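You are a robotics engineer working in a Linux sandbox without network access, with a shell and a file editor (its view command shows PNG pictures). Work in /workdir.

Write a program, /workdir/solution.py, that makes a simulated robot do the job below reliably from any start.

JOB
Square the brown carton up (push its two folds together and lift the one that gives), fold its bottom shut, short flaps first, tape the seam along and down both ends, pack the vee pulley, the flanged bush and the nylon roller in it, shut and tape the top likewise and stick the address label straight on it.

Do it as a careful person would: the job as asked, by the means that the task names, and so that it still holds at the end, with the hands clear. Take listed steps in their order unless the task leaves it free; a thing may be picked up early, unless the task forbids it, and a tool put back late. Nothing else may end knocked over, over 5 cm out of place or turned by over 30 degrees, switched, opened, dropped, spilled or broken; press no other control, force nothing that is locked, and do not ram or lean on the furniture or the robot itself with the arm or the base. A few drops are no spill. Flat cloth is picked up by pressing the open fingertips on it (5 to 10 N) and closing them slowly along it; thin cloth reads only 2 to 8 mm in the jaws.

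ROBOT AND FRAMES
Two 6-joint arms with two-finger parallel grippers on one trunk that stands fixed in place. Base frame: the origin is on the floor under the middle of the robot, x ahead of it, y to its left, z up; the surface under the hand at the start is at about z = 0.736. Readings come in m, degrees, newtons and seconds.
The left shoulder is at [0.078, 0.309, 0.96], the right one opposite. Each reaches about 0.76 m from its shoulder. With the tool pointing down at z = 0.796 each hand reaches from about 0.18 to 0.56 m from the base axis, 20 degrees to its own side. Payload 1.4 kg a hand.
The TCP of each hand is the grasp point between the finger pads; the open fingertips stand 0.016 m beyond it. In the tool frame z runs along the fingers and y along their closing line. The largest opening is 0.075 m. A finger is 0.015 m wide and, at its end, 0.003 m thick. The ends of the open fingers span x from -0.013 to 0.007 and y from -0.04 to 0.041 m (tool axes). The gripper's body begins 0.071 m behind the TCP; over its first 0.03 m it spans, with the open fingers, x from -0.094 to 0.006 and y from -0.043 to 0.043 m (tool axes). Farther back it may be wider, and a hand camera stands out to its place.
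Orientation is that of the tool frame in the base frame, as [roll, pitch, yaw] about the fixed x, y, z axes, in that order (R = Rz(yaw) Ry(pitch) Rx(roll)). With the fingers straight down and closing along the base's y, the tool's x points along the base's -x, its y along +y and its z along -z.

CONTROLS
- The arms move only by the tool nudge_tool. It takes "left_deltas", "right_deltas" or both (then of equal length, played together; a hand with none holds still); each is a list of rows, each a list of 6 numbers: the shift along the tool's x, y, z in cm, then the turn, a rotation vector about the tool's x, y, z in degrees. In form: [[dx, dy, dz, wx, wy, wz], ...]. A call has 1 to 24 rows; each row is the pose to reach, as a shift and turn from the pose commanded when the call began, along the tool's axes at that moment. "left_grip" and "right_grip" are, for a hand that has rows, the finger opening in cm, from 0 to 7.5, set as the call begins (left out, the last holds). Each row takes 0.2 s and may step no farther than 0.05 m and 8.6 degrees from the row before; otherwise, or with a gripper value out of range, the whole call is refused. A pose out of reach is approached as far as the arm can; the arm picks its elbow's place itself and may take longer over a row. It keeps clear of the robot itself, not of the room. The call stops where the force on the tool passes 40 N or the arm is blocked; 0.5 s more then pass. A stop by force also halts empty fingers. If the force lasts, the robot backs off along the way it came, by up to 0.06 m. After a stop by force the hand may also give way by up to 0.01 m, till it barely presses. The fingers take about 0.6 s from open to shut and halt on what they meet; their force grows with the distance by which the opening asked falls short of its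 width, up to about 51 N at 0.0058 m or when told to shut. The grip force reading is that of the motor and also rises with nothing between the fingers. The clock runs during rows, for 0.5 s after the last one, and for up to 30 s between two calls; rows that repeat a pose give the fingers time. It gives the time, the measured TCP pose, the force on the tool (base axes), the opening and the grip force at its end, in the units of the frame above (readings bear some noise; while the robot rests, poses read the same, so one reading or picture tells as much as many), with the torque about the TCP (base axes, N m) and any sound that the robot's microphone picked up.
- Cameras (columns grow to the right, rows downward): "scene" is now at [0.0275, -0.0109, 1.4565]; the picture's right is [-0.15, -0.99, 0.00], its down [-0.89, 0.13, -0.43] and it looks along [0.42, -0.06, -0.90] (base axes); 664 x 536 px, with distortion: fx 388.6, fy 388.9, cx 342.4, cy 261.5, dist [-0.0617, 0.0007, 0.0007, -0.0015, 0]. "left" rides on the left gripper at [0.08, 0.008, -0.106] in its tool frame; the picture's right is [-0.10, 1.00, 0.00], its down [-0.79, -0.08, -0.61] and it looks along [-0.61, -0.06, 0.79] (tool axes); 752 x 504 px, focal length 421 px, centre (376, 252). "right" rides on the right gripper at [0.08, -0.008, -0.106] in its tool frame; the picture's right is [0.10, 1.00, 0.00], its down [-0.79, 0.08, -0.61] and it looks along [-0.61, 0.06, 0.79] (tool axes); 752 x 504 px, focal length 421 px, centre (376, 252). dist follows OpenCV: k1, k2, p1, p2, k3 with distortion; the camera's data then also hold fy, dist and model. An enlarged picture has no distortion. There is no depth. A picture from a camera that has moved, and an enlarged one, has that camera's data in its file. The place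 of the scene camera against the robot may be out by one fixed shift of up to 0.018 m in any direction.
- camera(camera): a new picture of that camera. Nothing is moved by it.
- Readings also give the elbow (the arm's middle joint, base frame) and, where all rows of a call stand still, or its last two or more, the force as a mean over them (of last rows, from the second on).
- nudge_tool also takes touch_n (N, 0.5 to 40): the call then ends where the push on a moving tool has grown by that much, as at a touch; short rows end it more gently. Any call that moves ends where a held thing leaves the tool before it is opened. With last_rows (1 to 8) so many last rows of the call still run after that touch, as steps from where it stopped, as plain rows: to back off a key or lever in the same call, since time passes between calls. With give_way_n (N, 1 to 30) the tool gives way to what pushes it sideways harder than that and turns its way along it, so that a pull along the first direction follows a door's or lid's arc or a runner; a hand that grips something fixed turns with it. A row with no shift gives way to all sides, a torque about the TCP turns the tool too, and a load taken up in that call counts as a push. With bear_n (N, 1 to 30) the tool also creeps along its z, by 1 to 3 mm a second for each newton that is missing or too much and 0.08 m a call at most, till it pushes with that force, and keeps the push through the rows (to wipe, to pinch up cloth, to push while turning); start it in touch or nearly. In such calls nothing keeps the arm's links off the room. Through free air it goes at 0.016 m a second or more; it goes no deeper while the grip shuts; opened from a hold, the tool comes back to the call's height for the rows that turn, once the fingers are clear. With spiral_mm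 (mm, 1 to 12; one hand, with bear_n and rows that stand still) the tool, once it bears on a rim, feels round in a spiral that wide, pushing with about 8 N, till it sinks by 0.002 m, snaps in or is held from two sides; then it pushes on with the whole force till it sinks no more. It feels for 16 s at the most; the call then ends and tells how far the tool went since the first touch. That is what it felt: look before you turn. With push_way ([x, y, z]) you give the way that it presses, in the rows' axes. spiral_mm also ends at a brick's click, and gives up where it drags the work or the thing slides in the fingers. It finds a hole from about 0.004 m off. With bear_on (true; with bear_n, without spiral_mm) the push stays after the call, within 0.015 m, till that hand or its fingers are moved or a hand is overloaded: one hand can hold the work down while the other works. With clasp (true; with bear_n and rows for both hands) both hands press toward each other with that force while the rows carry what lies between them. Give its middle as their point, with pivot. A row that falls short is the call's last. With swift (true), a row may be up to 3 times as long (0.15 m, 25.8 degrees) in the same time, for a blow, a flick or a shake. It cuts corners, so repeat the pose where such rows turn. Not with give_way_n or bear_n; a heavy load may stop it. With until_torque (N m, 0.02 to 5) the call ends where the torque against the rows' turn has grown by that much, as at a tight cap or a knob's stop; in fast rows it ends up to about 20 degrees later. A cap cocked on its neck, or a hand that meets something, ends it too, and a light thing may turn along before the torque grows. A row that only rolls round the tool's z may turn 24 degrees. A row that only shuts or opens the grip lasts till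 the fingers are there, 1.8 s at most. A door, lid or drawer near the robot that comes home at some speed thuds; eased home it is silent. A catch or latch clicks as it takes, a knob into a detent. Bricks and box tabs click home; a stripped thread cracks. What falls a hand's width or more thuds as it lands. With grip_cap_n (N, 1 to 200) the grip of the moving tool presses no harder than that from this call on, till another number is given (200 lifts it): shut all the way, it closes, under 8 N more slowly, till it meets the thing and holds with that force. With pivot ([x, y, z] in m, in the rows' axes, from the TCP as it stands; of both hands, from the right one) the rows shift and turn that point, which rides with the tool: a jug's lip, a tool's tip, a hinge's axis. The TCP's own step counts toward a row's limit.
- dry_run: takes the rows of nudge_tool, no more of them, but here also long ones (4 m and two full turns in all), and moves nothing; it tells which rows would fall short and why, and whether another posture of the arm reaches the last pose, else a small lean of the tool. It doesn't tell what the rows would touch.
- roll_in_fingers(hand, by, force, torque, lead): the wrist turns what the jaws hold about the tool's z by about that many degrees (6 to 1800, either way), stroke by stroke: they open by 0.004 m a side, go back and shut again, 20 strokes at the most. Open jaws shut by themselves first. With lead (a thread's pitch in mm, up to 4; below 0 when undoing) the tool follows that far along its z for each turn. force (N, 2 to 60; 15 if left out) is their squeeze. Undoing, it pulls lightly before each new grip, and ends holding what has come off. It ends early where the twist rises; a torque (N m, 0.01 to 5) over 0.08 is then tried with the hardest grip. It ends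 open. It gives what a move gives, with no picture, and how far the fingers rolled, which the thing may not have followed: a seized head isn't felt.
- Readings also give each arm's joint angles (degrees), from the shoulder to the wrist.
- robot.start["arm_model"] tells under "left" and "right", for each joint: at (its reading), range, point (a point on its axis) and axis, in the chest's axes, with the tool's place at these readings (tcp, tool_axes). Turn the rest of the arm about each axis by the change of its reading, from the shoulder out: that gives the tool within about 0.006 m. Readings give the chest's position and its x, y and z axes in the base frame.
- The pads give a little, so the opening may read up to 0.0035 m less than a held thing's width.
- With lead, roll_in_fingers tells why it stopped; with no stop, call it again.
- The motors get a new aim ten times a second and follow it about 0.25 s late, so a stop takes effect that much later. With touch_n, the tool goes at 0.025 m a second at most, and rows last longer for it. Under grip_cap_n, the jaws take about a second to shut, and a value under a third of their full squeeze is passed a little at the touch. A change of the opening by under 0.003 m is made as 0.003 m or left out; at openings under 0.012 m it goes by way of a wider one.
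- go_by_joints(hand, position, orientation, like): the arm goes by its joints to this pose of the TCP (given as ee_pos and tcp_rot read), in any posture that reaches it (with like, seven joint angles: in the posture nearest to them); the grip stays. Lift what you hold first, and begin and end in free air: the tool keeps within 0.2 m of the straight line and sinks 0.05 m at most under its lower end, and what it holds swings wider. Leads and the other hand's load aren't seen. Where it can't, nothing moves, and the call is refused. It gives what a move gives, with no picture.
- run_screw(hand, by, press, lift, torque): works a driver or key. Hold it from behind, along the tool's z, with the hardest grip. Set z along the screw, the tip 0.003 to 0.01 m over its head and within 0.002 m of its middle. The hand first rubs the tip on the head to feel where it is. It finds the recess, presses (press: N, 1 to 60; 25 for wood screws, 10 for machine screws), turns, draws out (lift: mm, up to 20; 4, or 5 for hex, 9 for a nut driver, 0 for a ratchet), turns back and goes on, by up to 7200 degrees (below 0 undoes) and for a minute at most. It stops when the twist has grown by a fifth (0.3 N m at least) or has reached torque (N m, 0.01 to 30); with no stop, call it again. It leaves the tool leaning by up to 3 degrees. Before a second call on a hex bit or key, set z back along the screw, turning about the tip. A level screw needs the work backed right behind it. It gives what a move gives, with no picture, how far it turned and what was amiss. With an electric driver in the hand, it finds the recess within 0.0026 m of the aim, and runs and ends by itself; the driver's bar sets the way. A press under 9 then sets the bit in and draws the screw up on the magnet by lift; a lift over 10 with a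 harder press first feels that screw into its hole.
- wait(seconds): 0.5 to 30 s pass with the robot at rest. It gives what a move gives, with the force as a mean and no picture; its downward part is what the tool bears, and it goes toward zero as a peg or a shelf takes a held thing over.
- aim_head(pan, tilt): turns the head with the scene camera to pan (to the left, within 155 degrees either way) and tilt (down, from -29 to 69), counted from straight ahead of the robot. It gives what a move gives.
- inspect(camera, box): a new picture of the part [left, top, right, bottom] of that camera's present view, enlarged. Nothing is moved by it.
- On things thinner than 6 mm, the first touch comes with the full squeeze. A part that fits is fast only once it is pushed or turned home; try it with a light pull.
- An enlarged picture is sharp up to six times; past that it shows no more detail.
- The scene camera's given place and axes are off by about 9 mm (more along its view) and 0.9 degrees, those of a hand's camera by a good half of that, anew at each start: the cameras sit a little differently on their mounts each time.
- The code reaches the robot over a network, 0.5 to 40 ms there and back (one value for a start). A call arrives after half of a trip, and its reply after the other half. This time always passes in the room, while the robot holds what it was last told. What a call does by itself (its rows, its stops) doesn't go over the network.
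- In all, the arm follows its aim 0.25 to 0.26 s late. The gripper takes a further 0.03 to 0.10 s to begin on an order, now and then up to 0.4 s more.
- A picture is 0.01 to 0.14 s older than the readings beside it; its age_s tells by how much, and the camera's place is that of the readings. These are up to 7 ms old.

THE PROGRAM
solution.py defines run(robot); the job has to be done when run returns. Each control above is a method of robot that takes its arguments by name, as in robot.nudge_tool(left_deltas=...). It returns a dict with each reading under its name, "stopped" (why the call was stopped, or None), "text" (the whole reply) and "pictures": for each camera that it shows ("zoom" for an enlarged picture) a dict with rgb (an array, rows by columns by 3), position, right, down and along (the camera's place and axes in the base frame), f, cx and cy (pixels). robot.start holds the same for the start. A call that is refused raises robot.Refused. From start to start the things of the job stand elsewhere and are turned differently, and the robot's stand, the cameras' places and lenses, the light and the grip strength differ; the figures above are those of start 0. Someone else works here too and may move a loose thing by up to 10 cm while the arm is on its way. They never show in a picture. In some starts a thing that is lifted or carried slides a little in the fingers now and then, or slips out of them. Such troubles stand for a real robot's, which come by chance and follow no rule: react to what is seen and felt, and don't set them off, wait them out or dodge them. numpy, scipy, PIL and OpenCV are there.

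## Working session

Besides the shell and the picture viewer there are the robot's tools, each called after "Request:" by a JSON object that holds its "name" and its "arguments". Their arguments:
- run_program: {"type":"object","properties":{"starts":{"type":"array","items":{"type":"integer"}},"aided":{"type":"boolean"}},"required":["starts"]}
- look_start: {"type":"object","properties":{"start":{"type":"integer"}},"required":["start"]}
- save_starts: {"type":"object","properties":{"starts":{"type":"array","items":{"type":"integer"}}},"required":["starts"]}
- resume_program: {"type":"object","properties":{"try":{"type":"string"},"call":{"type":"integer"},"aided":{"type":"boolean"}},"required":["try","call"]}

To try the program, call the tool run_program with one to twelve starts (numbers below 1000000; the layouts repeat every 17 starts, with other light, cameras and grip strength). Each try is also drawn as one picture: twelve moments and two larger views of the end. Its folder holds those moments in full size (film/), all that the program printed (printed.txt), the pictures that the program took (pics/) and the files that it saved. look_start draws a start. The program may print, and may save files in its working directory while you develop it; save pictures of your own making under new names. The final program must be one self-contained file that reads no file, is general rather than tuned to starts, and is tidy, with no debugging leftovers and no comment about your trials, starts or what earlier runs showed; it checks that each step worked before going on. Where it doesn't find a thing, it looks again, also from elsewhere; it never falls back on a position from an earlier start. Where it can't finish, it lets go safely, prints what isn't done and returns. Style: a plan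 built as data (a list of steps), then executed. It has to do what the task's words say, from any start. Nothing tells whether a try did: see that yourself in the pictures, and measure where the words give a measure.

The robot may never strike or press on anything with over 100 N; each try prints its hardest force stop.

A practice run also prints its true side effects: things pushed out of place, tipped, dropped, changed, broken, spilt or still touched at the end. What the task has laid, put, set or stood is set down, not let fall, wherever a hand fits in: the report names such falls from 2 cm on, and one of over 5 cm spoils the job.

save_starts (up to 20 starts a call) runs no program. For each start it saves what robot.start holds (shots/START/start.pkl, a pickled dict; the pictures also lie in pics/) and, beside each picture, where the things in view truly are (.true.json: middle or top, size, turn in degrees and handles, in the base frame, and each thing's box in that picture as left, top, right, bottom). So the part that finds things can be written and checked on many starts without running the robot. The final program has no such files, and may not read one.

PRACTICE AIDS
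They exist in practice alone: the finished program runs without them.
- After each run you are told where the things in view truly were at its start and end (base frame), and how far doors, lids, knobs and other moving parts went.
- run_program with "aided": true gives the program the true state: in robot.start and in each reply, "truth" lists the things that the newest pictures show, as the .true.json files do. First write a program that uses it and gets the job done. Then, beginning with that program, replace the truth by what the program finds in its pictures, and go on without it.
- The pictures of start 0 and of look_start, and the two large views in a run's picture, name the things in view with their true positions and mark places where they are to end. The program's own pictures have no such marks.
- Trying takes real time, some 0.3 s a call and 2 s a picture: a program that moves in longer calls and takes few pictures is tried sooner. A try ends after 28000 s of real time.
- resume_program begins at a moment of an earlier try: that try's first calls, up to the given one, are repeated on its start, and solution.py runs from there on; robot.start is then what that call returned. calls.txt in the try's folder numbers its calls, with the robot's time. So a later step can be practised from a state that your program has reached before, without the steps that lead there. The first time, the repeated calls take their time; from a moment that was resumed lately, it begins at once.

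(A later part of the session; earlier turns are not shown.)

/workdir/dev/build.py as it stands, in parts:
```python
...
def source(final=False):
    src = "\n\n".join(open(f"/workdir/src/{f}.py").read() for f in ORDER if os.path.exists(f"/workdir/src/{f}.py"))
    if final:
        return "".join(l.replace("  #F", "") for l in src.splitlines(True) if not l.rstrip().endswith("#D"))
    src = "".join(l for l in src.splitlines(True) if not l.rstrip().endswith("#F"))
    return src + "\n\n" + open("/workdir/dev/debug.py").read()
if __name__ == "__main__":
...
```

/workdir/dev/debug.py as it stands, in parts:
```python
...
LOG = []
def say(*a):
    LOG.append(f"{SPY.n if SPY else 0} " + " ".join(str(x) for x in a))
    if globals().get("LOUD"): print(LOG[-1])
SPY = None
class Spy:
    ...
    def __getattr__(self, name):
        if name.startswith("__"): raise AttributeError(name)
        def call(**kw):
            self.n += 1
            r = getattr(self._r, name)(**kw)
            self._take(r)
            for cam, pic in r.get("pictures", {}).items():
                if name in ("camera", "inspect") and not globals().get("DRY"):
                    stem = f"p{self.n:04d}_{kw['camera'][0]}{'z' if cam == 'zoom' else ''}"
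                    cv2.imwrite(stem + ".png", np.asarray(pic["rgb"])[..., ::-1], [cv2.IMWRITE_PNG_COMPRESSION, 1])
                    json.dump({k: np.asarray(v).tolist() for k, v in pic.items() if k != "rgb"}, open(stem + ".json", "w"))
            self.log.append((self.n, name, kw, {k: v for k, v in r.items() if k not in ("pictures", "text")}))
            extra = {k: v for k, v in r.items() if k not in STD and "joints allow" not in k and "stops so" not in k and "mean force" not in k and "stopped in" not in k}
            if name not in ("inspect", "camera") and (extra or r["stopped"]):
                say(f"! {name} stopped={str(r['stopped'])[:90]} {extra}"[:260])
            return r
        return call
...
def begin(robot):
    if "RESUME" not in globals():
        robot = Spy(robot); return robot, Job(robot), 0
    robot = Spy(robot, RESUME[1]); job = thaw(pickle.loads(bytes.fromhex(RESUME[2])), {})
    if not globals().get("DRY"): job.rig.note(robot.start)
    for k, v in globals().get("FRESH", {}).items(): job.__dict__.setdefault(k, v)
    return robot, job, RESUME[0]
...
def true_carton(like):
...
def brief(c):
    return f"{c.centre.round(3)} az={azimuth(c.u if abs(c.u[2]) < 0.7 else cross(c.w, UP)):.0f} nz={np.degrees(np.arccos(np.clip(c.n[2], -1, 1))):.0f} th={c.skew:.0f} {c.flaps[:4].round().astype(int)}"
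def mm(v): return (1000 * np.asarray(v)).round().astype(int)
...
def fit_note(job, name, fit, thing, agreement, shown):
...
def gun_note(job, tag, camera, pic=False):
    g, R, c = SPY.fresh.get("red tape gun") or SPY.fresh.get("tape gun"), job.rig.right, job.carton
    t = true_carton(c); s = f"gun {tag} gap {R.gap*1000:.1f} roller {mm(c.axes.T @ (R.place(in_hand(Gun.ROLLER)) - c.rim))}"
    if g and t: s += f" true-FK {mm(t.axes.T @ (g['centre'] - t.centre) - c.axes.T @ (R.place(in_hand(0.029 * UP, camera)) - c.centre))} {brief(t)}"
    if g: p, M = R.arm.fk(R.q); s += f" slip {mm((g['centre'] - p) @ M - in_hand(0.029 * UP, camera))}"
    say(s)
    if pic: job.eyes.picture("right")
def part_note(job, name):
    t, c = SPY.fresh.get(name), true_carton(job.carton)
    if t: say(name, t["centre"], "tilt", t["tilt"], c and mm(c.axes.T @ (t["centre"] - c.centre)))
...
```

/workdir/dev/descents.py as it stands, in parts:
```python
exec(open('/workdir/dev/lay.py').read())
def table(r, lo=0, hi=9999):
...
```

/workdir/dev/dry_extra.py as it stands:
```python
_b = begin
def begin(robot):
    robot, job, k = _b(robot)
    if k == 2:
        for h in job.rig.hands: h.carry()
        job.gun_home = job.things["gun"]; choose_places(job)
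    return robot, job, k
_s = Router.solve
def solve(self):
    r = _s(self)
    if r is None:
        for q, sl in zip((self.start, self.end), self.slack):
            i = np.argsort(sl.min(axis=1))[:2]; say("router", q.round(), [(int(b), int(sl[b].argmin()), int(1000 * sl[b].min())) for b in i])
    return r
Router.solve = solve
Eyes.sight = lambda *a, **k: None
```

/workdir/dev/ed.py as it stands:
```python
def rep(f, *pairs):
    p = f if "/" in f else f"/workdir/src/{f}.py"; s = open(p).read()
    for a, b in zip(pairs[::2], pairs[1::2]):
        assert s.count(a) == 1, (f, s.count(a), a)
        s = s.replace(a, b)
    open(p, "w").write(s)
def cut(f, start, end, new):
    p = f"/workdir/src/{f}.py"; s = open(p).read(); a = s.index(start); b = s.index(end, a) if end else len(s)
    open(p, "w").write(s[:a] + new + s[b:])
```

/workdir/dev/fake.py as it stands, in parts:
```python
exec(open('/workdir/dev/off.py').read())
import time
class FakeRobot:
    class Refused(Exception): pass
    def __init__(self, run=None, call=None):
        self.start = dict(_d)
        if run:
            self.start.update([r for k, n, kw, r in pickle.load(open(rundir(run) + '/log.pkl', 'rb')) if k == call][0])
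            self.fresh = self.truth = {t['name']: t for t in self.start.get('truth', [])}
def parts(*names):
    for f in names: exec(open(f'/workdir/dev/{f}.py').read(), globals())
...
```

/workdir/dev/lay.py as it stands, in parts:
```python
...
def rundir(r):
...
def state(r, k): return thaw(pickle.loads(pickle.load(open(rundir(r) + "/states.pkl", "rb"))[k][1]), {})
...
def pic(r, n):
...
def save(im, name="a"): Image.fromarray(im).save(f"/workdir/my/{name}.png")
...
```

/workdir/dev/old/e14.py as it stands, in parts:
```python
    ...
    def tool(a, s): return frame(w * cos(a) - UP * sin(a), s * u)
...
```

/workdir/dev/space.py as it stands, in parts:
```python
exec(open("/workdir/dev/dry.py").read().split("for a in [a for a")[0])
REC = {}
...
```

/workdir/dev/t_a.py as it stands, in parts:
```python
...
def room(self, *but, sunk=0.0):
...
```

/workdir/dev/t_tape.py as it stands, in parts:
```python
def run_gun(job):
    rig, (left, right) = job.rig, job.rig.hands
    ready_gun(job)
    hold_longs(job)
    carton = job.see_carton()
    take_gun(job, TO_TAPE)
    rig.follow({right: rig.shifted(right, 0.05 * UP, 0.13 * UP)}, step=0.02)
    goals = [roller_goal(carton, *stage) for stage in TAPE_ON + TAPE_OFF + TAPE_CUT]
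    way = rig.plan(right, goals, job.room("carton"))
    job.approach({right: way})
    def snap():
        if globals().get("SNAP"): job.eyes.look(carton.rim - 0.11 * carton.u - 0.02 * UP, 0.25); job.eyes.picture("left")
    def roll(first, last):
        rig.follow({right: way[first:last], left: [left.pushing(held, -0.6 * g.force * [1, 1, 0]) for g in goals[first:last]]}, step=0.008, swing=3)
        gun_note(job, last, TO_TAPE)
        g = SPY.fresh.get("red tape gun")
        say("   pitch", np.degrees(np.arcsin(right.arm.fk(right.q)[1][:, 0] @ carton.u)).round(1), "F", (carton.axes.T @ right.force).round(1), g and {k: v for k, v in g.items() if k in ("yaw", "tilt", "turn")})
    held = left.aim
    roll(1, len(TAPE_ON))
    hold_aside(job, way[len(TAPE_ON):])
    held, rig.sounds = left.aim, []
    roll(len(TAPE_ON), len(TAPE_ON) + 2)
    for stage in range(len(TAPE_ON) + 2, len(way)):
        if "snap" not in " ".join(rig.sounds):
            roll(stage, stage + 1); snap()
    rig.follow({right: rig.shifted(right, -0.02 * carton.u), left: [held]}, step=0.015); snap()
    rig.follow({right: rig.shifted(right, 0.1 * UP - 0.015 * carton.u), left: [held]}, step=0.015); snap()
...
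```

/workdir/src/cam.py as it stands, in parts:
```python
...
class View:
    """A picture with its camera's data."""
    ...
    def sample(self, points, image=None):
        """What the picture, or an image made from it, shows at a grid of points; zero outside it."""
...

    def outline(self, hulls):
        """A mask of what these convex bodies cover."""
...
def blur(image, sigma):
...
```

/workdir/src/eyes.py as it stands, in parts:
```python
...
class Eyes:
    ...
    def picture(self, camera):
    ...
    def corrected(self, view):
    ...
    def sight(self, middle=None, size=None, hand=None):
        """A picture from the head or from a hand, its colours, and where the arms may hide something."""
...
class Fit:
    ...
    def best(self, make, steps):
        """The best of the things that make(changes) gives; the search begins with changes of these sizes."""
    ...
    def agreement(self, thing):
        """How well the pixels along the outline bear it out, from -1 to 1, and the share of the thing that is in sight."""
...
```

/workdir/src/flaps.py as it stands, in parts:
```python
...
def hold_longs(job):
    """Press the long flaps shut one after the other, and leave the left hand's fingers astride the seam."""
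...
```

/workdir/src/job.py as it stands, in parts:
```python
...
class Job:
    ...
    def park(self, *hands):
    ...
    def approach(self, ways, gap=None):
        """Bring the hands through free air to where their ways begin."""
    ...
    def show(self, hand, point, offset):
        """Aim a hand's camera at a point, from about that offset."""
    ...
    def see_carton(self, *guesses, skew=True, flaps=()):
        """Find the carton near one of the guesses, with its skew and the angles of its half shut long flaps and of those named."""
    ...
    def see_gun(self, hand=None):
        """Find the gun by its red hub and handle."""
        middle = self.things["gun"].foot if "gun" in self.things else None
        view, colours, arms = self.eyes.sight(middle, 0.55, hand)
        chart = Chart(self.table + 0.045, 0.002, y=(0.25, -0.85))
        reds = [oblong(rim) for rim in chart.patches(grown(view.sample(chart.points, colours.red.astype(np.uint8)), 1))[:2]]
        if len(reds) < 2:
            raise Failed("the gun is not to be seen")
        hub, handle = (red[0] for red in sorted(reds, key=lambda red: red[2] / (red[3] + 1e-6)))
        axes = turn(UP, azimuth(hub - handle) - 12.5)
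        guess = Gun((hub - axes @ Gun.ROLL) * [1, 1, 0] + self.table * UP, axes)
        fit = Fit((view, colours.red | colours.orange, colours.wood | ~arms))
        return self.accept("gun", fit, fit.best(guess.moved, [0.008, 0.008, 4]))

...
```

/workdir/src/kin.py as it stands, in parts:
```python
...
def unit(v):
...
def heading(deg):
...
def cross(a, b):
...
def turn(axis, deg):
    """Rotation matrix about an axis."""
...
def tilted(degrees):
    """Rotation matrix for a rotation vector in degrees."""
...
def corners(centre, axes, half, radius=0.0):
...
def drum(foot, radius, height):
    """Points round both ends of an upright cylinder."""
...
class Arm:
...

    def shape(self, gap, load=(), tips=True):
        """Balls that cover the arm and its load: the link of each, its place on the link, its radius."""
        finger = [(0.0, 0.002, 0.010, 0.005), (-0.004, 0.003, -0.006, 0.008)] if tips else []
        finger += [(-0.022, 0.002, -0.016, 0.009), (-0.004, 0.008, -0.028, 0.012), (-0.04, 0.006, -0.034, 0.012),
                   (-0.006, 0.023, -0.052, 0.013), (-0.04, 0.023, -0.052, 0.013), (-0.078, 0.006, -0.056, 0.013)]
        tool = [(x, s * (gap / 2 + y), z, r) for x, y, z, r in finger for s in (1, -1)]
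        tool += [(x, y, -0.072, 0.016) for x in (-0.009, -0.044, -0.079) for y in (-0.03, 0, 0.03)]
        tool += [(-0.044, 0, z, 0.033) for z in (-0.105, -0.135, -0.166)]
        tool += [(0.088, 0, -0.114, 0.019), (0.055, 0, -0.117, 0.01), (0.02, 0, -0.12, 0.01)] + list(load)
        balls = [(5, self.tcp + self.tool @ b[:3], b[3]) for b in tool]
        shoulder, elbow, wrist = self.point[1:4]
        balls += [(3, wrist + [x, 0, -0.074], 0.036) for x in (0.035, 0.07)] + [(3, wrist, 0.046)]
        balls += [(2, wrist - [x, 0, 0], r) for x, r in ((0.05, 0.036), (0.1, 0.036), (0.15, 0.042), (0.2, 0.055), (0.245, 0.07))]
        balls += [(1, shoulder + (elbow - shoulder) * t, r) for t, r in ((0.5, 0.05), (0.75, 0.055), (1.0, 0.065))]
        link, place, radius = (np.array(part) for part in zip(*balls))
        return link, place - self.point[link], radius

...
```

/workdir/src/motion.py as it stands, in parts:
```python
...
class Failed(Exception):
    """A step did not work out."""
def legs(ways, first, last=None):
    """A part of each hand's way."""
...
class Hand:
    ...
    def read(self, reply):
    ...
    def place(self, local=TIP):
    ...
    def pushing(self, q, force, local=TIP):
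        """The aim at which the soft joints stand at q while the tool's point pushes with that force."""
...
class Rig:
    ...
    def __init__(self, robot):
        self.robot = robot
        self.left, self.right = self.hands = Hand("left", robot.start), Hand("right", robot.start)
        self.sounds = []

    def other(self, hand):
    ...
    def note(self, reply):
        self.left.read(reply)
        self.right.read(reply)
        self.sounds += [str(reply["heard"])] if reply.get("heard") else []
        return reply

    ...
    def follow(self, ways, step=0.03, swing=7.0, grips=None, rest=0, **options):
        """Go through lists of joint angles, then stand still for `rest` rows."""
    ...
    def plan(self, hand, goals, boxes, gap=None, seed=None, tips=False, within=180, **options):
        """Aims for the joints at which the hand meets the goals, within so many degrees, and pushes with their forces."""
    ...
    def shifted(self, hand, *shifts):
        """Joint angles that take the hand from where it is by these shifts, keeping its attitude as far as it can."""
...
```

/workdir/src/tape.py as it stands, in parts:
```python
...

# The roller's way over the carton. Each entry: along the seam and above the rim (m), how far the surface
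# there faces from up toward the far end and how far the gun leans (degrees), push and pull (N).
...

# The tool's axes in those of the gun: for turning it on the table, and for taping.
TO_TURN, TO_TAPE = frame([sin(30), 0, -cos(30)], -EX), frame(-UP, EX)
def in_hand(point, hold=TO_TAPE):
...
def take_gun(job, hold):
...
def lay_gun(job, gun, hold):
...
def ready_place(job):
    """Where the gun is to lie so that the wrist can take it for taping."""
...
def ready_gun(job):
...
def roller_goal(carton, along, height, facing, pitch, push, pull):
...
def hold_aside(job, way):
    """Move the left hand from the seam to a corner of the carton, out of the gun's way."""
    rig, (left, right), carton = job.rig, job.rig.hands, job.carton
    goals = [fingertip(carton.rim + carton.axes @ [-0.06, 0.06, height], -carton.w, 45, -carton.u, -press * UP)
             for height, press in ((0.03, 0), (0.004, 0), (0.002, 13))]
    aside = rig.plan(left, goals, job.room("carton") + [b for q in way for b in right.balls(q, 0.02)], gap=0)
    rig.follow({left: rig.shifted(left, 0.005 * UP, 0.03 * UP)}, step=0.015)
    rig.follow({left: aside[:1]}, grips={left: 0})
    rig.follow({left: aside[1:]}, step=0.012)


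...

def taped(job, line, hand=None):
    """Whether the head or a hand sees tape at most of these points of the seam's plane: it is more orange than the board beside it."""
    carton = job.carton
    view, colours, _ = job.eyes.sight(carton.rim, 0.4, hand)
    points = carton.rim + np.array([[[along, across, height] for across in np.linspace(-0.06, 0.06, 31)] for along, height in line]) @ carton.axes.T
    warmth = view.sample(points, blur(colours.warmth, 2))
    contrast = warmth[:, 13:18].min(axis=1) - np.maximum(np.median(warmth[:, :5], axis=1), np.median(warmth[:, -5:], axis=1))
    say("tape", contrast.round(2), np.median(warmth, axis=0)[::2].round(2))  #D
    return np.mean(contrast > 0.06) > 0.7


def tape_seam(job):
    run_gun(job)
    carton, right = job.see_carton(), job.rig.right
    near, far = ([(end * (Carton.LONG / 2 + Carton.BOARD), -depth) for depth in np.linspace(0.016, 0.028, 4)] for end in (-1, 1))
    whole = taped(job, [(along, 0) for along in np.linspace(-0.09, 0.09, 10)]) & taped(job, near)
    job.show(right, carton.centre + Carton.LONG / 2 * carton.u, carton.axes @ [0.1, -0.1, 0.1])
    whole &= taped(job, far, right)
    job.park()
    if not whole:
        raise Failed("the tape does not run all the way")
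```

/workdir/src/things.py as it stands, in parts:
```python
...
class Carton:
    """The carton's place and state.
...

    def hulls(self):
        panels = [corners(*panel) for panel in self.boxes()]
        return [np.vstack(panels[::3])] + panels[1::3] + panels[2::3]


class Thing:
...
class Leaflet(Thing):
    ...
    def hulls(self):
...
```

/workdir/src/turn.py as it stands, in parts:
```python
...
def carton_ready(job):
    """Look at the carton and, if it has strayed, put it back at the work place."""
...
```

View /workdir/my/a.png

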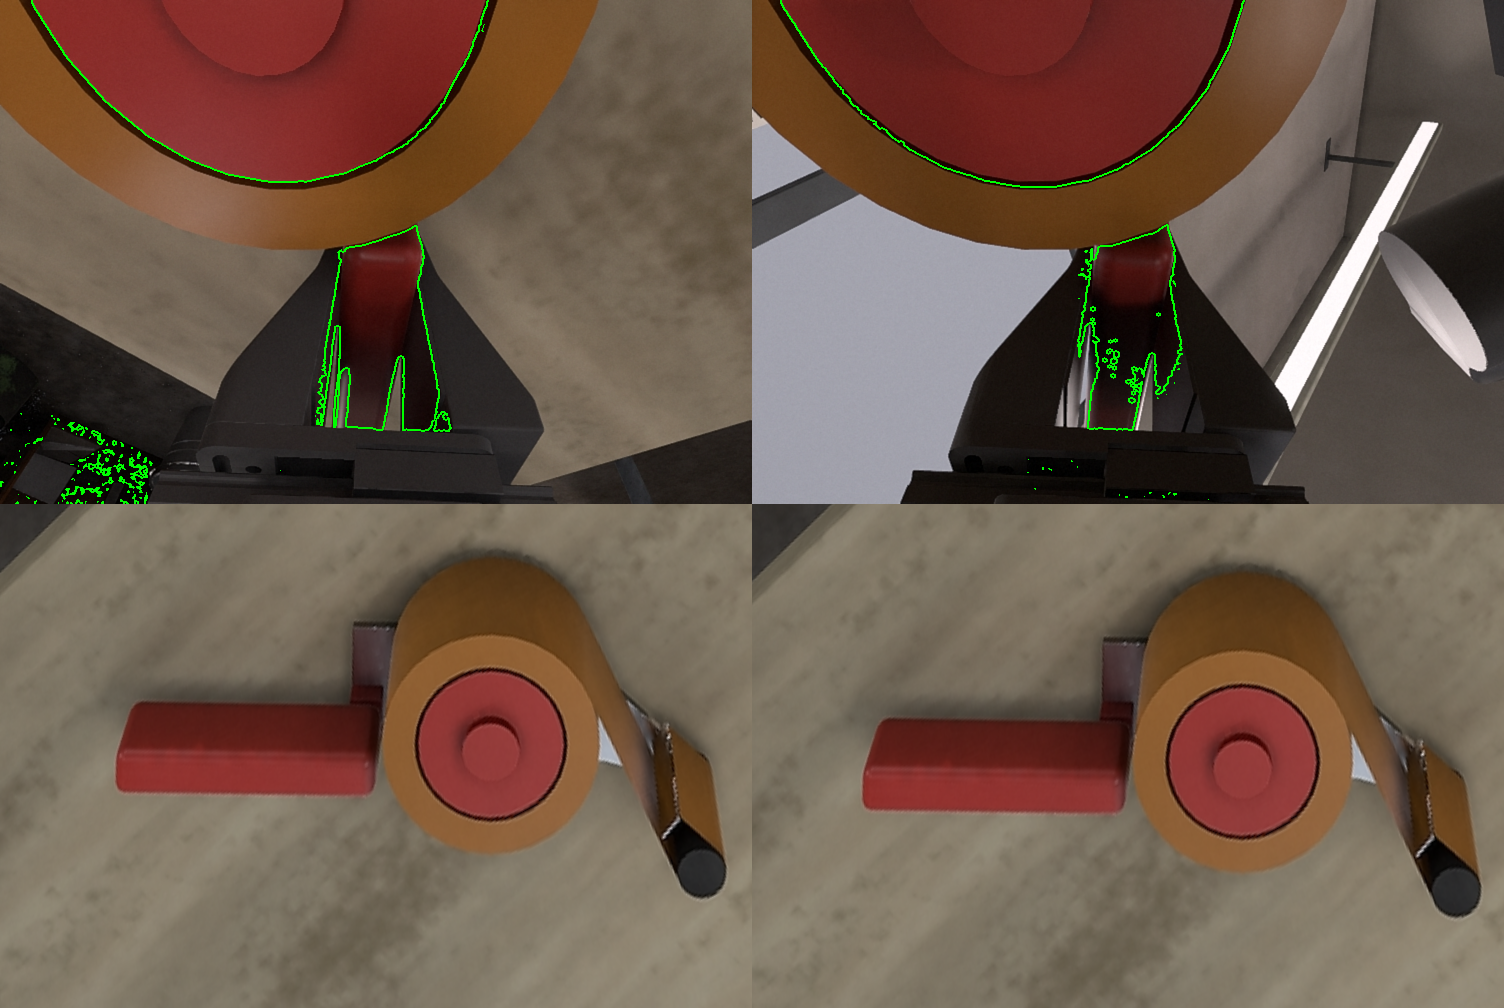

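```bash
cd /workdir; grep -n "orange\|\.hulls()" src/*.py | grep -v "def " | cut -c1-170; python3 - <<'EOF'
exec(open('dev/ed.py').read())
rep('things','''    def hulls(self):
        handle = corners([-0.093, -0.018, 0.029], np.eye(3), [0.06, self.HANDLE / 2, 0.016])
        return [self.at(handle), self.at(drum(self.ROLL - 0.024 * UP, 0.052, 0.048))]
''','''    def hulls(self):
        """Its red parts: the handle and the face of the hub."""
        handle = corners([-0.091, -0.018, 0.029], np.eye(3), [0.062, self.HANDLE / 2, 0.016])
        return [self.at(handle), self.at(self.ROLL + 0.024 * UP + 0.0375 * RING)]
''')
rep('job','fit = Fit((view, colours.red | colours.orange, colours.wood | ~arms))','fit = Fit((view, colours.red, colours.wood | ~arms))')
cut('tape','# The roller\'s way','# The tool\'s axes','''# The roller's way over the carton, in legs. Each entry: along the seam and above the rim (m), how far the
# surface there faces from up toward the far end and how far the gun leans (degrees), push and pull (N).
TAPE_WAY = {
    "start": [(0.135, -0.035, 90, -15, 0, 0)],
    "far end": [(0.105, -0.044, 90, -15, 0, 0), (0.105, -0.044, 90, -15, 5, 2), (0.105, -0.002, 90, -15, 4, 2.5),
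                (0.105, 0.012, 90, -15, 1.5, 2.5), (0.1, 0.002, 0, -15, 0, 1), (0.095, 0, 0, -15, 6, 1), (0.07, 0, 0, -10, 7, 2),
                (0.05, 0, 0, -12, 7, 1.5)],
    "middle": [(0, 0, 0, 5, 7, 1.5), (-0.04, 0, 0, 22, 6, 1.5)],
    "near rim": [(-0.07, 0, 0, 32, 6, 1.2), (-0.095, 0, 0, 40, 5, 1), (-0.125, 0, 0, 46, 2, 1), (-0.115, -0.012, -90, 52, 0, 1)],
    "near end": [(-0.112, -0.012, -90, 54, 0, 1), (-0.105, -0.012, -90, 54, 0, 1), (-0.105, -0.012, -90, 54, 4, 1),
                 (-0.105, -0.045, -90, 54, 4, 1.5)],
    "cut": [(-0.105, -0.045, -90, pitch, 4, 1) for pitch in (42, 38, 34, 28, 20)],
}

''')
cut('tape','def run_gun','def taped','''def held_gun(hand, shift=(0, 0), tilt=(0, 0)):
    """The gun in the hand, shifted along x and y and tilted about the tool's y and z."""
    p, R = hand.arm.fk(hand.q)
    axes = R @ tilted([0, *tilt]) @ TO_TAPE.T
    return Gun(p + [*shift, 0] - axes @ Gun.GRIP, axes)


def check_gun_held(job):
    view, colours, _ = job.eyes.sight(hand=job.rig.right)
    hub = view.outline(held_gun(job.rig.right).hulls()[1:]) > 0
    say("hub", colours.red[hub].mean().round(2))  #D
    if colours.red[hub].mean() < 0.7:
        raise Failed("the gun has slipped in the fingers")


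def roller_drift(job):
    """How far beside the seam the roller is, as the head sees the gun; zero if it does not see it well."""
    right, carton = job.rig.right, job.carton
    view, colours, _ = job.eyes.sight(right.place(), 0.4)
    fit = Fit((view, colours.red & (colours.light > -2), colours.wood | colours.brown))
    gun = fit.best(lambda x: held_gun(right, x[:2], x[2:]), [0.008, 0.008, 2, 2])
    drift = (gun.at(Gun.ROLLER) - carton.rim) @ carton.w
    drift_note(job, fit, gun)  #D
    return drift * (abs(drift) < 0.035 and fit.agreement(gun)[1] > 0.3)


def run_gun(job):
    """Hold the long flaps shut and run the gun up the far end, along the seam and down the near end, then tip it to cut."""
    rig, (left, right) = job.rig, job.rig.hands
    ready_gun(job)
    carton_ready(job)
    hold_longs(job)
    carton = job.see_carton()
    take_gun(job, TO_TAPE)
    rig.follow({right: rig.shifted(right, 0.05 * UP, 0.13 * UP)}, step=0.02)
    names, goals = zip(*[(name, roller_goal(carton, *stage)) for name, leg in TAPE_WAY.items() for stage in leg])
    way, steer = rig.plan(right, goals, job.room("carton")), np.zeros(3)
    stages = {name: np.flatnonzero(np.array(names) == name) for name in TAPE_WAY}
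    job.approach({right: way})
    check_gun_held(job)

    def roll(*stages):
        rig.follow({right: [right.arm.beside(way[stage], steer) for stage in stages],
                    left: [left.pushing(held, -0.6 * goals[stage].force * [1, 1, 0]) for stage in stages]}, step=0.008, swing=3)
        gun_note(job, names[stages[-1]], TO_TAPE)  #D

    held = left.aim
    for name in ("far end", "middle", "near rim", "near end"):
        if name == "middle":
            hold_aside(job, way[stages[name][0]:])
            held = left.aim
        steer -= roller_drift(job) * carton.w
        roll(*stages[name])
    for stage in stages["cut"]:
        if not rig.heard.endswith("snap"):
            roll(stage)
    rig.follow({right: rig.shifted(right, -0.02 * carton.u, 0.11 * UP - 0.035 * carton.u), left: [held]}, step=0.015)
    rig.follow({left: rig.shifted(left, 0.005 * UP, 0.05 * UP + 0.03 * carton.w)}, step=0.015)
    job.park(left)
    lay_gun(job, ready_place(job), TO_TAPE)
    job.park()


''')
rep('kin','''    def shape(self, gap, load=(), tips=True):''','''    def beside(self, q, shift):
        """Joint angles near q that shift the tool."""
        p, R = self.fk(q)
        return self.ik(p + shift, R, q)[0]

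    def shape(self, gap, load=(), tips=True):''')
rep('motion','        self.sounds = []\n','        self.heard = ""\n','''        self.sounds += [str(reply["heard"])] if reply.get("heard") else []\n''','''        self.heard = str(reply.get("heard") or self.heard)\n''')
rep('tape','    held = left.aim\n    for name','    held, rig.heard = left.aim, ""\n    for name')
rep('/workdir/dev/debug.py','def part_note','''def true_roller(job):
    g, t, R = SPY.fresh.get("red tape gun"), true_carton(job.carton), job.rig.right
    if not g or not t: return None
    M = R.arm.fk(R.q)[1]; pitch = np.degrees(np.arcsin(M[:, 0] @ t.u)); gx = heading(g["yaw"]) * abs(sin(pitch)) - cos(pitch) * UP
    gz = unit(-M[:, 2] + (M[:, 2] @ gx) * gx)
    return mm(t.axes.T @ (g["centre"] + np.column_stack([gx, cross(gz, gx), gz]) @ (Gun.ROLLER - 0.029 * UP) - t.rim))
def drift_note(job, fit, gun):
    c = job.carton; fit_note(job, "held", fit, gun, *fit.agreement(gun)); LOG.pop()
    say("drift seen", mm(c.axes.T @ (gun.at(Gun.ROLLER) - c.rim)), "FK", mm(c.axes.T @ (job.rig.right.place(in_hand(Gun.ROLLER)) - c.rim)), "true", getattr(SPY, "roller", None), np.round(fit.agreement(gun), 2))
def part_note''','''    if g and t: s += f" true-FK {mm(t.axes.T @ (g['centre'] - t.centre) - c.axes.T @ (R.place(in_hand(0.029 * UP, camera)) - c.centre))} {brief(t)}"
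    if g: p, M = R.arm.fk(R.q); s += f" slip {mm((g['centre'] - p) @ M - in_hand(0.029 * UP, camera))}"
''','''    SPY.roller = true_roller(job)
    if g and t: s += f" true {SPY.roller} {brief(t)}"
''','''        if name.startswith("__"): raise''','''        if name.startswith("__") or name == "roller": raise''')
rep('tape','''    check_gun_held(job)

    def roll''','''    gun_note(job, "ready", TO_TAPE)  #D
    check_gun_held(job)

    def roll''')
rep('/workdir/dev/debug.py','''    if not globals().get("DRY"): job.rig.note(robot.start)''','''    job.rig.__dict__.setdefault("heard", "")
    if not globals().get("DRY"): job.rig.note(robot.start)''')
EOF
grep -n "sounds\|def tilted" -A1 src/*.py dev/dry*.py dev/fake.py; python3 dev/build.py 68_10:21 UNTIL=22 ATTEMPTS=2
```

```text
src/cam.py:123:        self.orange = (self.warmth > 0.42) & ~self.red
src/eyes.py:145:        hulls, total = thing.hulls(), 0
src/eyes.py:163:            mask = view.outline(thing.hulls()) > 0
src/job.py:116:        fit = Fit((view, colours.red | colours.orange, colours.wood | ~arms))
src/job.py:123:        shown = ~arms & ~grown(view.outline(self.things["leaflet"].hulls()), 6)
src/survey.py:35:    job.drawings = [view.place + view.ray(rim[:, 0]) for rim in rims((colours.warmth > 0.1) & view.outline(leaflet.hulls()))]
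src/survey.py:63:    patches = chart.patches(grown(grown(view.sample(chart.points, (colours.brown & ~colours.orange).astype(np.uint8)), -3), 5))
src/tape.py:141:    """Whether the head or a hand sees tape at most of these points of the seam's plane: it is more orange than the board beside it."""
src/things.py:44:        return self.but(centre=self.centre + (height - np.vstack(self.hulls())[:, 2].min()) * UP)
src/turn.py:60:        feet = np.vstack(standing.hulls())
src/kin.py:59:def tilted(degrees):
src/kin.py-60-    """Rotation matrix for a rotation vector in degrees."""
--
dev/dry.py:15:            o["clock"] = self.t; rig.sounds.append("snap rip"); fr = [f.function for f in __import__("inspect").stack(0)]
dev/dry.py-16-            for h in rig.hands:
resume 068_start10 call 501
```

Request:
{"name": "resume_program", "arguments": {"try": "068_start10", "call": 501, "aided": true}}

```text
start 10: the program ran to its end; ended at 1142 s after 67 calls; force stops 0; side effects: none; picture: runs/076_start10/film.png
truly, at the start (base frame, m): brown carton middle [0.444, -0.143, 0.751], turned -64.0 degrees; vee pulley middle [0.631, -0.001, 0.763], turned 40.0 degrees; brown carton inside top [0.406, -0.161, 0.827], turned -64.0 degrees; flanged bush middle [0.31, 0.046, 0.764], turned 29.0 degrees; nylon roller middle [0.485, 0.077, 0.765], turned -112.0 degrees; address label middle [0.642, 0.157, 0.824], turned -117.0 degrees; brown carton left bottom flap middle [0.356, -0.151, 0.757], turned to 0.0 degrees (shut 90.0, open 0.0); brown carton front bottom flap middle [0.366, -0.18, 0.751], turned to 0.0 degrees (shut 90.0, open 0.0); brown carton left wall middle [0.431, -0.115, 0.757], turned to 2.0 degrees (shut 90.0, open 0.0); brown carton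 back bottom flap middle [0.431, -0.315, 0.76], turned to 0.0 degrees (shut 90.0, open 0.0); brown carton back wall middle [0.509, -0.277, 0.76], turned to 178.0 degrees (shut 90.0, open 0.0); top nut middle [0.416, 0.556, 0.756], turned 91.0 degrees; brown carton left top flap middle [0.505, -0.079, 0.757], turned to 0.0 degrees (shut 90.0, open 0.0); brown carton front top flap middle [0.521, -0.105, 0.751], turned to 0.0 degrees (shut 90.0, open 0.0); die spring middle [0.522, 0.518, 0.774], turned -89.0 degrees; brown carton back top flap middle [0.587, -0.24, 0.76], turned to 0.0 degrees (shut 90.0, open 0.0)
truly, at the end (base frame, m): brown carton middle [0.397, -0.119, 0.799], turned 141.0 degrees; address label middle [0.642, 0.157, 0.824], turned -117.0 degrees; top nut middle [0.416, 0.556, 0.756], turned 91.0 degrees; die spring middle [0.522, 0.518, 0.774], turned -89.0 degrees; red tape gun middle [0.488, -0.499, 0.778], turned 48.0 degrees; backing plate middle [0.509, 0.638, 0.759], turned -92.0 degrees; headed punch middle [0.611, 0.586, 0.786], turned -89.0 degrees; strip guide middle [0.388, 0.71, 0.754], turned -83.0 degrees; headed punch middle [0.609, 0.636, 0.786], turned -89.0 degrees; punch block middle [0.61, 0.611, 0.763], turned -89.0 degrees
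truly, parts that move: brown carton left bottom flap turns from 90 (shut) to 0 (open) degrees: 0 at the start, 0 to 89.7 on the way, 89.7 at the end; brown carton front bottom flap turns from 90 (shut) to 0 (open) degrees: 0 at the start, 0 to 0 on the way, 0 at the end; brown carton left wall turns from 90 (shut) to 0 (open) degrees: 2 at the start, 2 to 88.9 on the way, 88.8 at the end; brown carton back bottom flap turns from 90 (shut) to 0 (open) degrees: 0 at the start, 0 to 90 on the way, 90 at the end; brown carton back wall turns from 90 (shut) to 0 (open) degrees: 178 at the start, 91.1 to 178 on the way, 91.2 at the end; brown carton left top flap turns from 90 (shut) to 0 (open) degrees: 0 at the start, 0 to 90 on the way, 89.9 at the end; brown carton front top flap turns from 90 (shut) to 0 (open) degrees: 0 at the start, 0 to 90.3 on the way, 90.2 at the end; brown carton back top flap turns from 90 (shut) to 0 (open) degrees: 0 at the start, 0 to 90.1 on the way, 90.1 at the end
```

```bash
cd /workdir; cut -c1-150 runs/076_start10/say.txt | sed 's/\[ 0.44.*//'; python3 dev/tile.py 76 3 0.7 f 526-560
```

```text
501 == 21 tape the top t=1016
503 see gun a=0.86 s=0.94 [ 0.478 -0.495  0.752] 45 err [-9 -5] -2.2
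505 see carton a=0.99 s=0.98 [ 0.433 -0.063  0.802] az=-39 nz=0 th=92 [59 85 36 85]
507 front down 
510 both down 
512 shut 
514 see carton a=0.98 s=0.69 [ 0.433 -0.062  0.802] az=-39 nz=0 th=92 [90 90 90 90] err [-11  -4   3] -0.0 th 0 fl [0 0 1 0]
516 see gun a=0.86 s=0.94 [ 0.478 -0.495  0.752] 45 err [-9 -5] -2.1
521 gun taken gap 21.8 roller [ 364 -172  -59] true [ 347 -308 -201] 
524 gun ready gap 21.8 roller [147   1 -38] true [142   0 -33] 
526 hub 1.0
528 drift seen [144  -1 -37] FK [148   1 -39] true [142   0 -33] [0.85 0.73]
529 ! nudge_tool stopped=None {'heard': 'rip, rip, rip'}
530 ! nudge_tool stopped=None {'heard': 'rip, rip'}
530 gun far end gap 21.8 roller [32 -7  7] true [ 26 -10  13] 
535 drift seen [ 27 -10   9] FK [32 -8  7] true [ 26 -10  13] [0.87 0.72]
536 ! nudge_tool stopped=None {'heard': 'rip, rip, rip'}
537 ! nudge_tool stopped=None {'heard': 'rip'}
537 gun middle gap 21.8 roller [-53  11  10] true [-60   2  14] 
539 drift seen [-42  48  13] FK [-54  10  10] true [-60   2  14] [0.89 0.69]
540 ! nudge_tool stopped=None {'heard': 'rip, rip'}
541 gun near rim gap 21.8 roller [-131    9  -20] true [-133   -3  -16] 
543 drift seen [-130   -5  -17] FK [-132    9  -20] true [-133   -3  -16] [0.95 0.72]
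544 ! nudge_tool stopped=None {'heard': 'rip'}
544 gun near end gap 21.8 roller [-115   11  -45] true [-122    1  -40] 
545 gun cut gap 21.8 roller [-114   12  -48] true [-121    1  -44] 
546 ! nudge_tool stopped=None {'heard': 'snap'}
546 gun cut gap 21.8 roller [-113   12  -48] true [-122    2  -45] 
553 gun laid gap 21.8 roller [ 369 -181  -57] true [ 354 -282 -203] 
558 see carton a=0.97 s=0.99 [ 0.434 -0.063  0.802] az=-39 nz=0 th=92 [90 90 90 90]
560 tape [0.17 0.24 0.29 0.33 0.36 0.38 0.39 0.38 0.38 0.39] [0.26 0.27 0.27 0.26 0.26 0.64 0.65 0.65 0.64 0.65 0.66 0.27 0.26 0.26 0.27 0.26]
562 tape [0.4  0.33 0.19 0.06] [0.28 0.29 0.29 0.29 0.29 0.54 0.56 0.56 0.58 0.59 0.6  0.43 0.3  0.3  0.3  0.3 ]
565 tape [0.58 0.58 0.61 0.61] [0.3  0.3  0.3  0.3  0.3  0.31 0.93 0.91 0.91 0.91 0.88 0.88 0.38 0.3  0.29 0.29]
566 == 22 put the tape gun back t=1140
/workdir/runs/076_start10 7 (1578, 1125)
```

View /workdir/my/a.png

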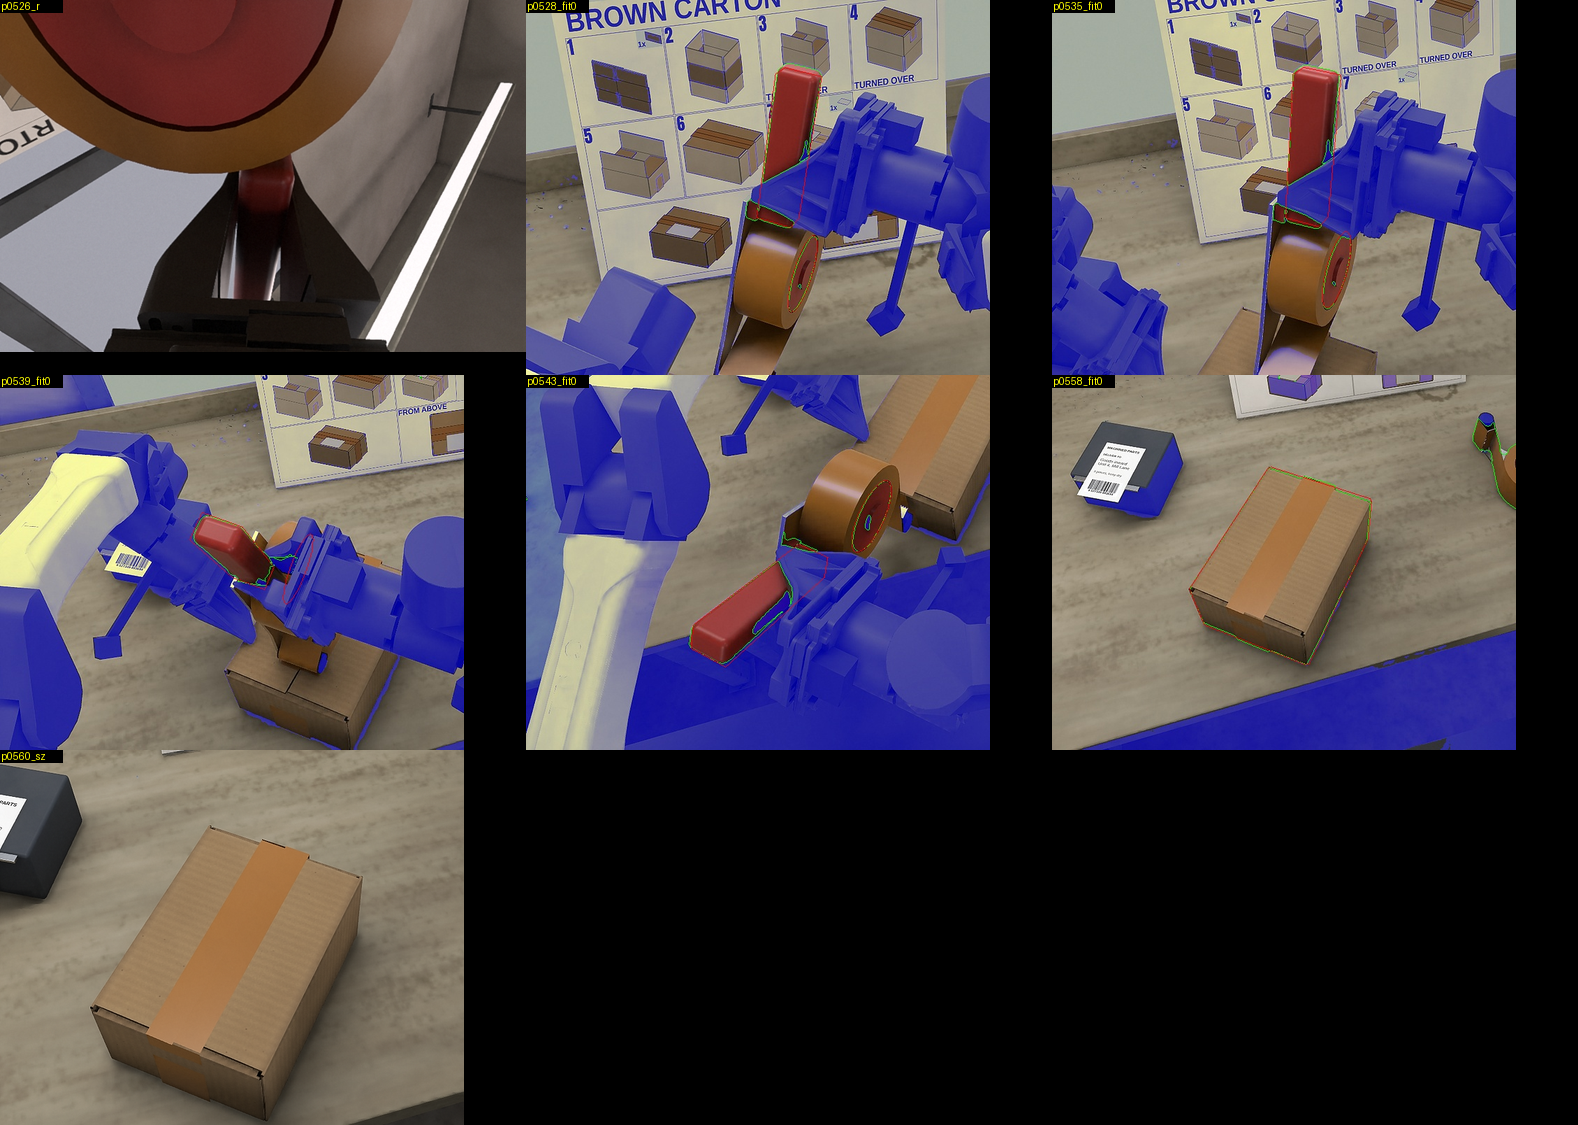

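```bash
cd /workdir; cat > /tmp/q.py <<'EOF'
exec(open('dev/lay.py').read())
out=[]
for r,k,n in (('76',22,562),('74',22,552),('68_8',12,306),('68_9',12,335),('68_9',22,536),('68_10',12,349),('64_0',11,307),('64_2',11,314)):
    job=state(r,k); v=job.eyes.corrected(View(pic(r,n))); c=job.carton
    l=[x for x in open(rundir(r)+'/say.txt') if 'see carton' in x and int(x.split()[0])<=n][-1]
    ce=np.array(l[l.index('[')+1:l.index(']')].split(),float); az=float(re.search(r'az=(\S+)',l).group(1)); c=c.but(centre=ce,axes=turn(UP,az))
    Y,Z=np.meshgrid(0.09-np.arange(360)*0.0005,0.02-np.arange(260)*0.0005)
    im=v.sample(c.rim+np.dstack([Y*0-0.1085,Y,Z])@c.axes.T); im=(255*(im/255)**0.6).astype(np.uint8)
    for d in range(0,101,10): cv2.line(im,(0,40+2*d),(12+10*(d%50==0),40+2*d),(255,255,0),1)
    cv2.putText(im,f"{r} {n}",(30,15),0,0.5,(0,0,0)); out.append(im)
save(np.vstack([np.hstack(out[:4]),np.hstack(out[4:])]))
EOF
python3 /tmp/q.py
```

```text
(no output)
```

View /workdir/my/a.png

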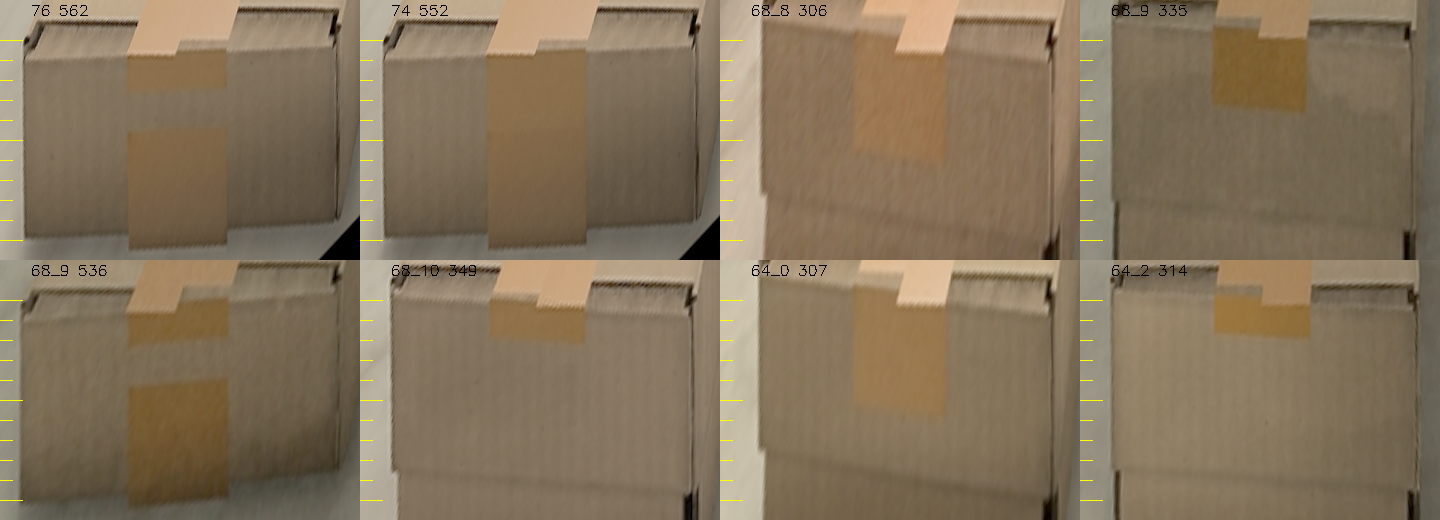

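```bash
cd /workdir; python3 - <<'EOF'
exec(open('dev/ed.py').read())
cut('tape','    "far end": [','}\n\n# The tool','''    "far end": [(0.105, -0.05, 90, -15, 0, 0), (0.105, -0.05, 90, -15, 6, 2), (0.105, -0.002, 90, -15, 5, 2.5),
                (0.105, 0.012, 90, -15, 1.5, 2.5), (0.1, 0.002, 0, -15, 0, 1), (0.095, 0, 0, -15, 6, 1), (0.07, 0, 0, -10, 7, 2),
                (0.05, 0, 0, -12, 7, 1.5)],
    "seam": [(0, 0, 0, 5, 7, 1.5), (-0.05, 0, 0, 25, 7, 1.5), (-0.095, 0, 0, 40, 6, 1), (-0.125, 0, 0, 46, 2, 1), (-0.115, -0.012, -90, 52, 0, 1)],
    "near end": [(-0.112, -0.012, -90, 54, 0, 1), (-0.105, -0.012, -90, 54, 0, 1), (-0.105, -0.012, -90, 54, 7, 1),
                 (-0.105, -0.056, -90, 52, 7, 1.5)],
    "cut": [(-0.105, -0.056, -90, pitch, 6, 1) for pitch in (42, 38, 34, 28, 20)],
''')
rep('tape','("far end", "middle", "near rim", "near end")','("far end", "seam", "near end")','name == "middle"','name == "seam"','(0.002, 13))]','(0.002, 16))]',
'"start": [(0.135, -0.035,','"start": [(0.135, -0.04,')
cut('tape','def check_gun_held','def run_gun','''def hub_shown(gun, view, colours):
    """The share of the gun's hub that is red in the picture."""
    hub = view.outline(gun.hulls()[1:]) > 0
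    return colours.red[hub].sum() / (hub.sum() + 1)


def roller_drift(job):
    """How far beside the seam the roller is: as the head sees the gun or, if its hub is hidden, as the joints tell."""
    right, carton = job.rig.right, job.carton
    view, colours, _ = job.eyes.sight(right.place(), 0.4)
    fit = Fit((view, colours.red & (colours.light > -2), colours.wood | colours.brown))
    gun = fit.best(lambda x: held_gun(right, x[:2], x[2:]), [0.008, 0.008, 2, 2])
    drift_note(job, fit, gun, hub_shown(gun, view, colours))  #D
    return ((gun if hub_shown(gun, view, colours) > 0.5 else held_gun(right)).at(Gun.ROLLER) - carton.rim) @ carton.w


''')
rep('tape','''    check_gun_held(job)
''','''    if hub_shown(held_gun(right), *job.eyes.sight(hand=right)[:2]) < 0.7:
        raise Failed("the gun has slipped in the fingers")
''')
rep('/workdir/dev/debug.py','def drift_note(job, fit, gun):','def drift_note(job, fit, gun, hub):','np.round(fit.agreement(gun), 2))','np.round([*fit.agreement(gun), hub], 2))',
'''    if g and t: s += f" true {SPY.roller} {brief(t)}"''','''    if g and t: s += f" true {SPY.roller} F {(c.axes.T @ R.force).round()} {brief(t)}"''')
cut('tape','def taped',None,'''def taped(job, line, hand=None):
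    """Whether the head or a hand sees tape at these points of the seam's plane: it is more orange than the board beside it."""
    carton = job.carton
    view, colours, _ = job.eyes.sight(carton.rim, 0.4, hand)
    points = carton.rim + np.array([[[along, across, height] for across in np.linspace(-0.06, 0.06, 31)] for along, height in line]) @ carton.axes.T
    warmth = view.sample(points, blur(colours.warmth, 2))
    contrast = np.median(warmth[:, 11:20], axis=1) - np.maximum(np.median(warmth[:, :5], axis=1), np.median(warmth[:, -5:], axis=1))
    tape_note(job, view, line, contrast)  #D
    return np.all(contrast > 0.06)


def tape_seam(job):
    run_gun(job)
    carton, right = job.see_carton(), job.rig.right
    near, far = ([(end * (Carton.LONG / 2 + Carton.BOARD), -depth) for depth in (0.016, 0.024, 0.032)] for end in (-1, 1))
    whole = taped(job, near + [(along, 0) for along in np.linspace(-0.09, 0.09, 8)])
    job.show(right, carton.centre + Carton.LONG / 2 * carton.u, carton.axes @ [0.1, -0.1, 0.1])
    whole &= taped(job, far, right)
    job.park()
    if not whole:
        raise Failed("the tape does not run all the way")
''')
rep('/workdir/dev/debug.py','def part_note','''def tape_note(job, view, line, contrast):
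    say("tape", contrast.round(2)); c = job.carton
    if globals().get("DRY"): return
    Y, Z = np.meshgrid(0.08 - np.arange(160) * 0.001, 0.005 - np.arange(110) * 0.001)
    im = view.sample(c.rim + np.dstack([Y * 0 + line[0][0], Y, Z]) @ c.axes.T)
    if line[0][0] < 0:
        Y, X = np.meshgrid(0.08 - np.arange(160) * 0.001, 0.11 - np.arange(220) * 0.001)
        SPY.strip = np.vstack([view.sample(c.rim + np.dstack([X, Y, Y * 0]) @ c.axes.T), im])
    else: cv2.imwrite(f"tape{SPY.n:04d}.png", np.vstack([im[::-1], SPY.strip])[..., ::-1])
def part_note''')
rep('/workdir/dev/dry.py','rig.sounds.append("snap rip")','rig.heard = "snap"')
EOF
python3 dev/build.py 68_10:21 UNTIL=22 ATTEMPTS=2
```

```text
resume 068_start10 call 501
```

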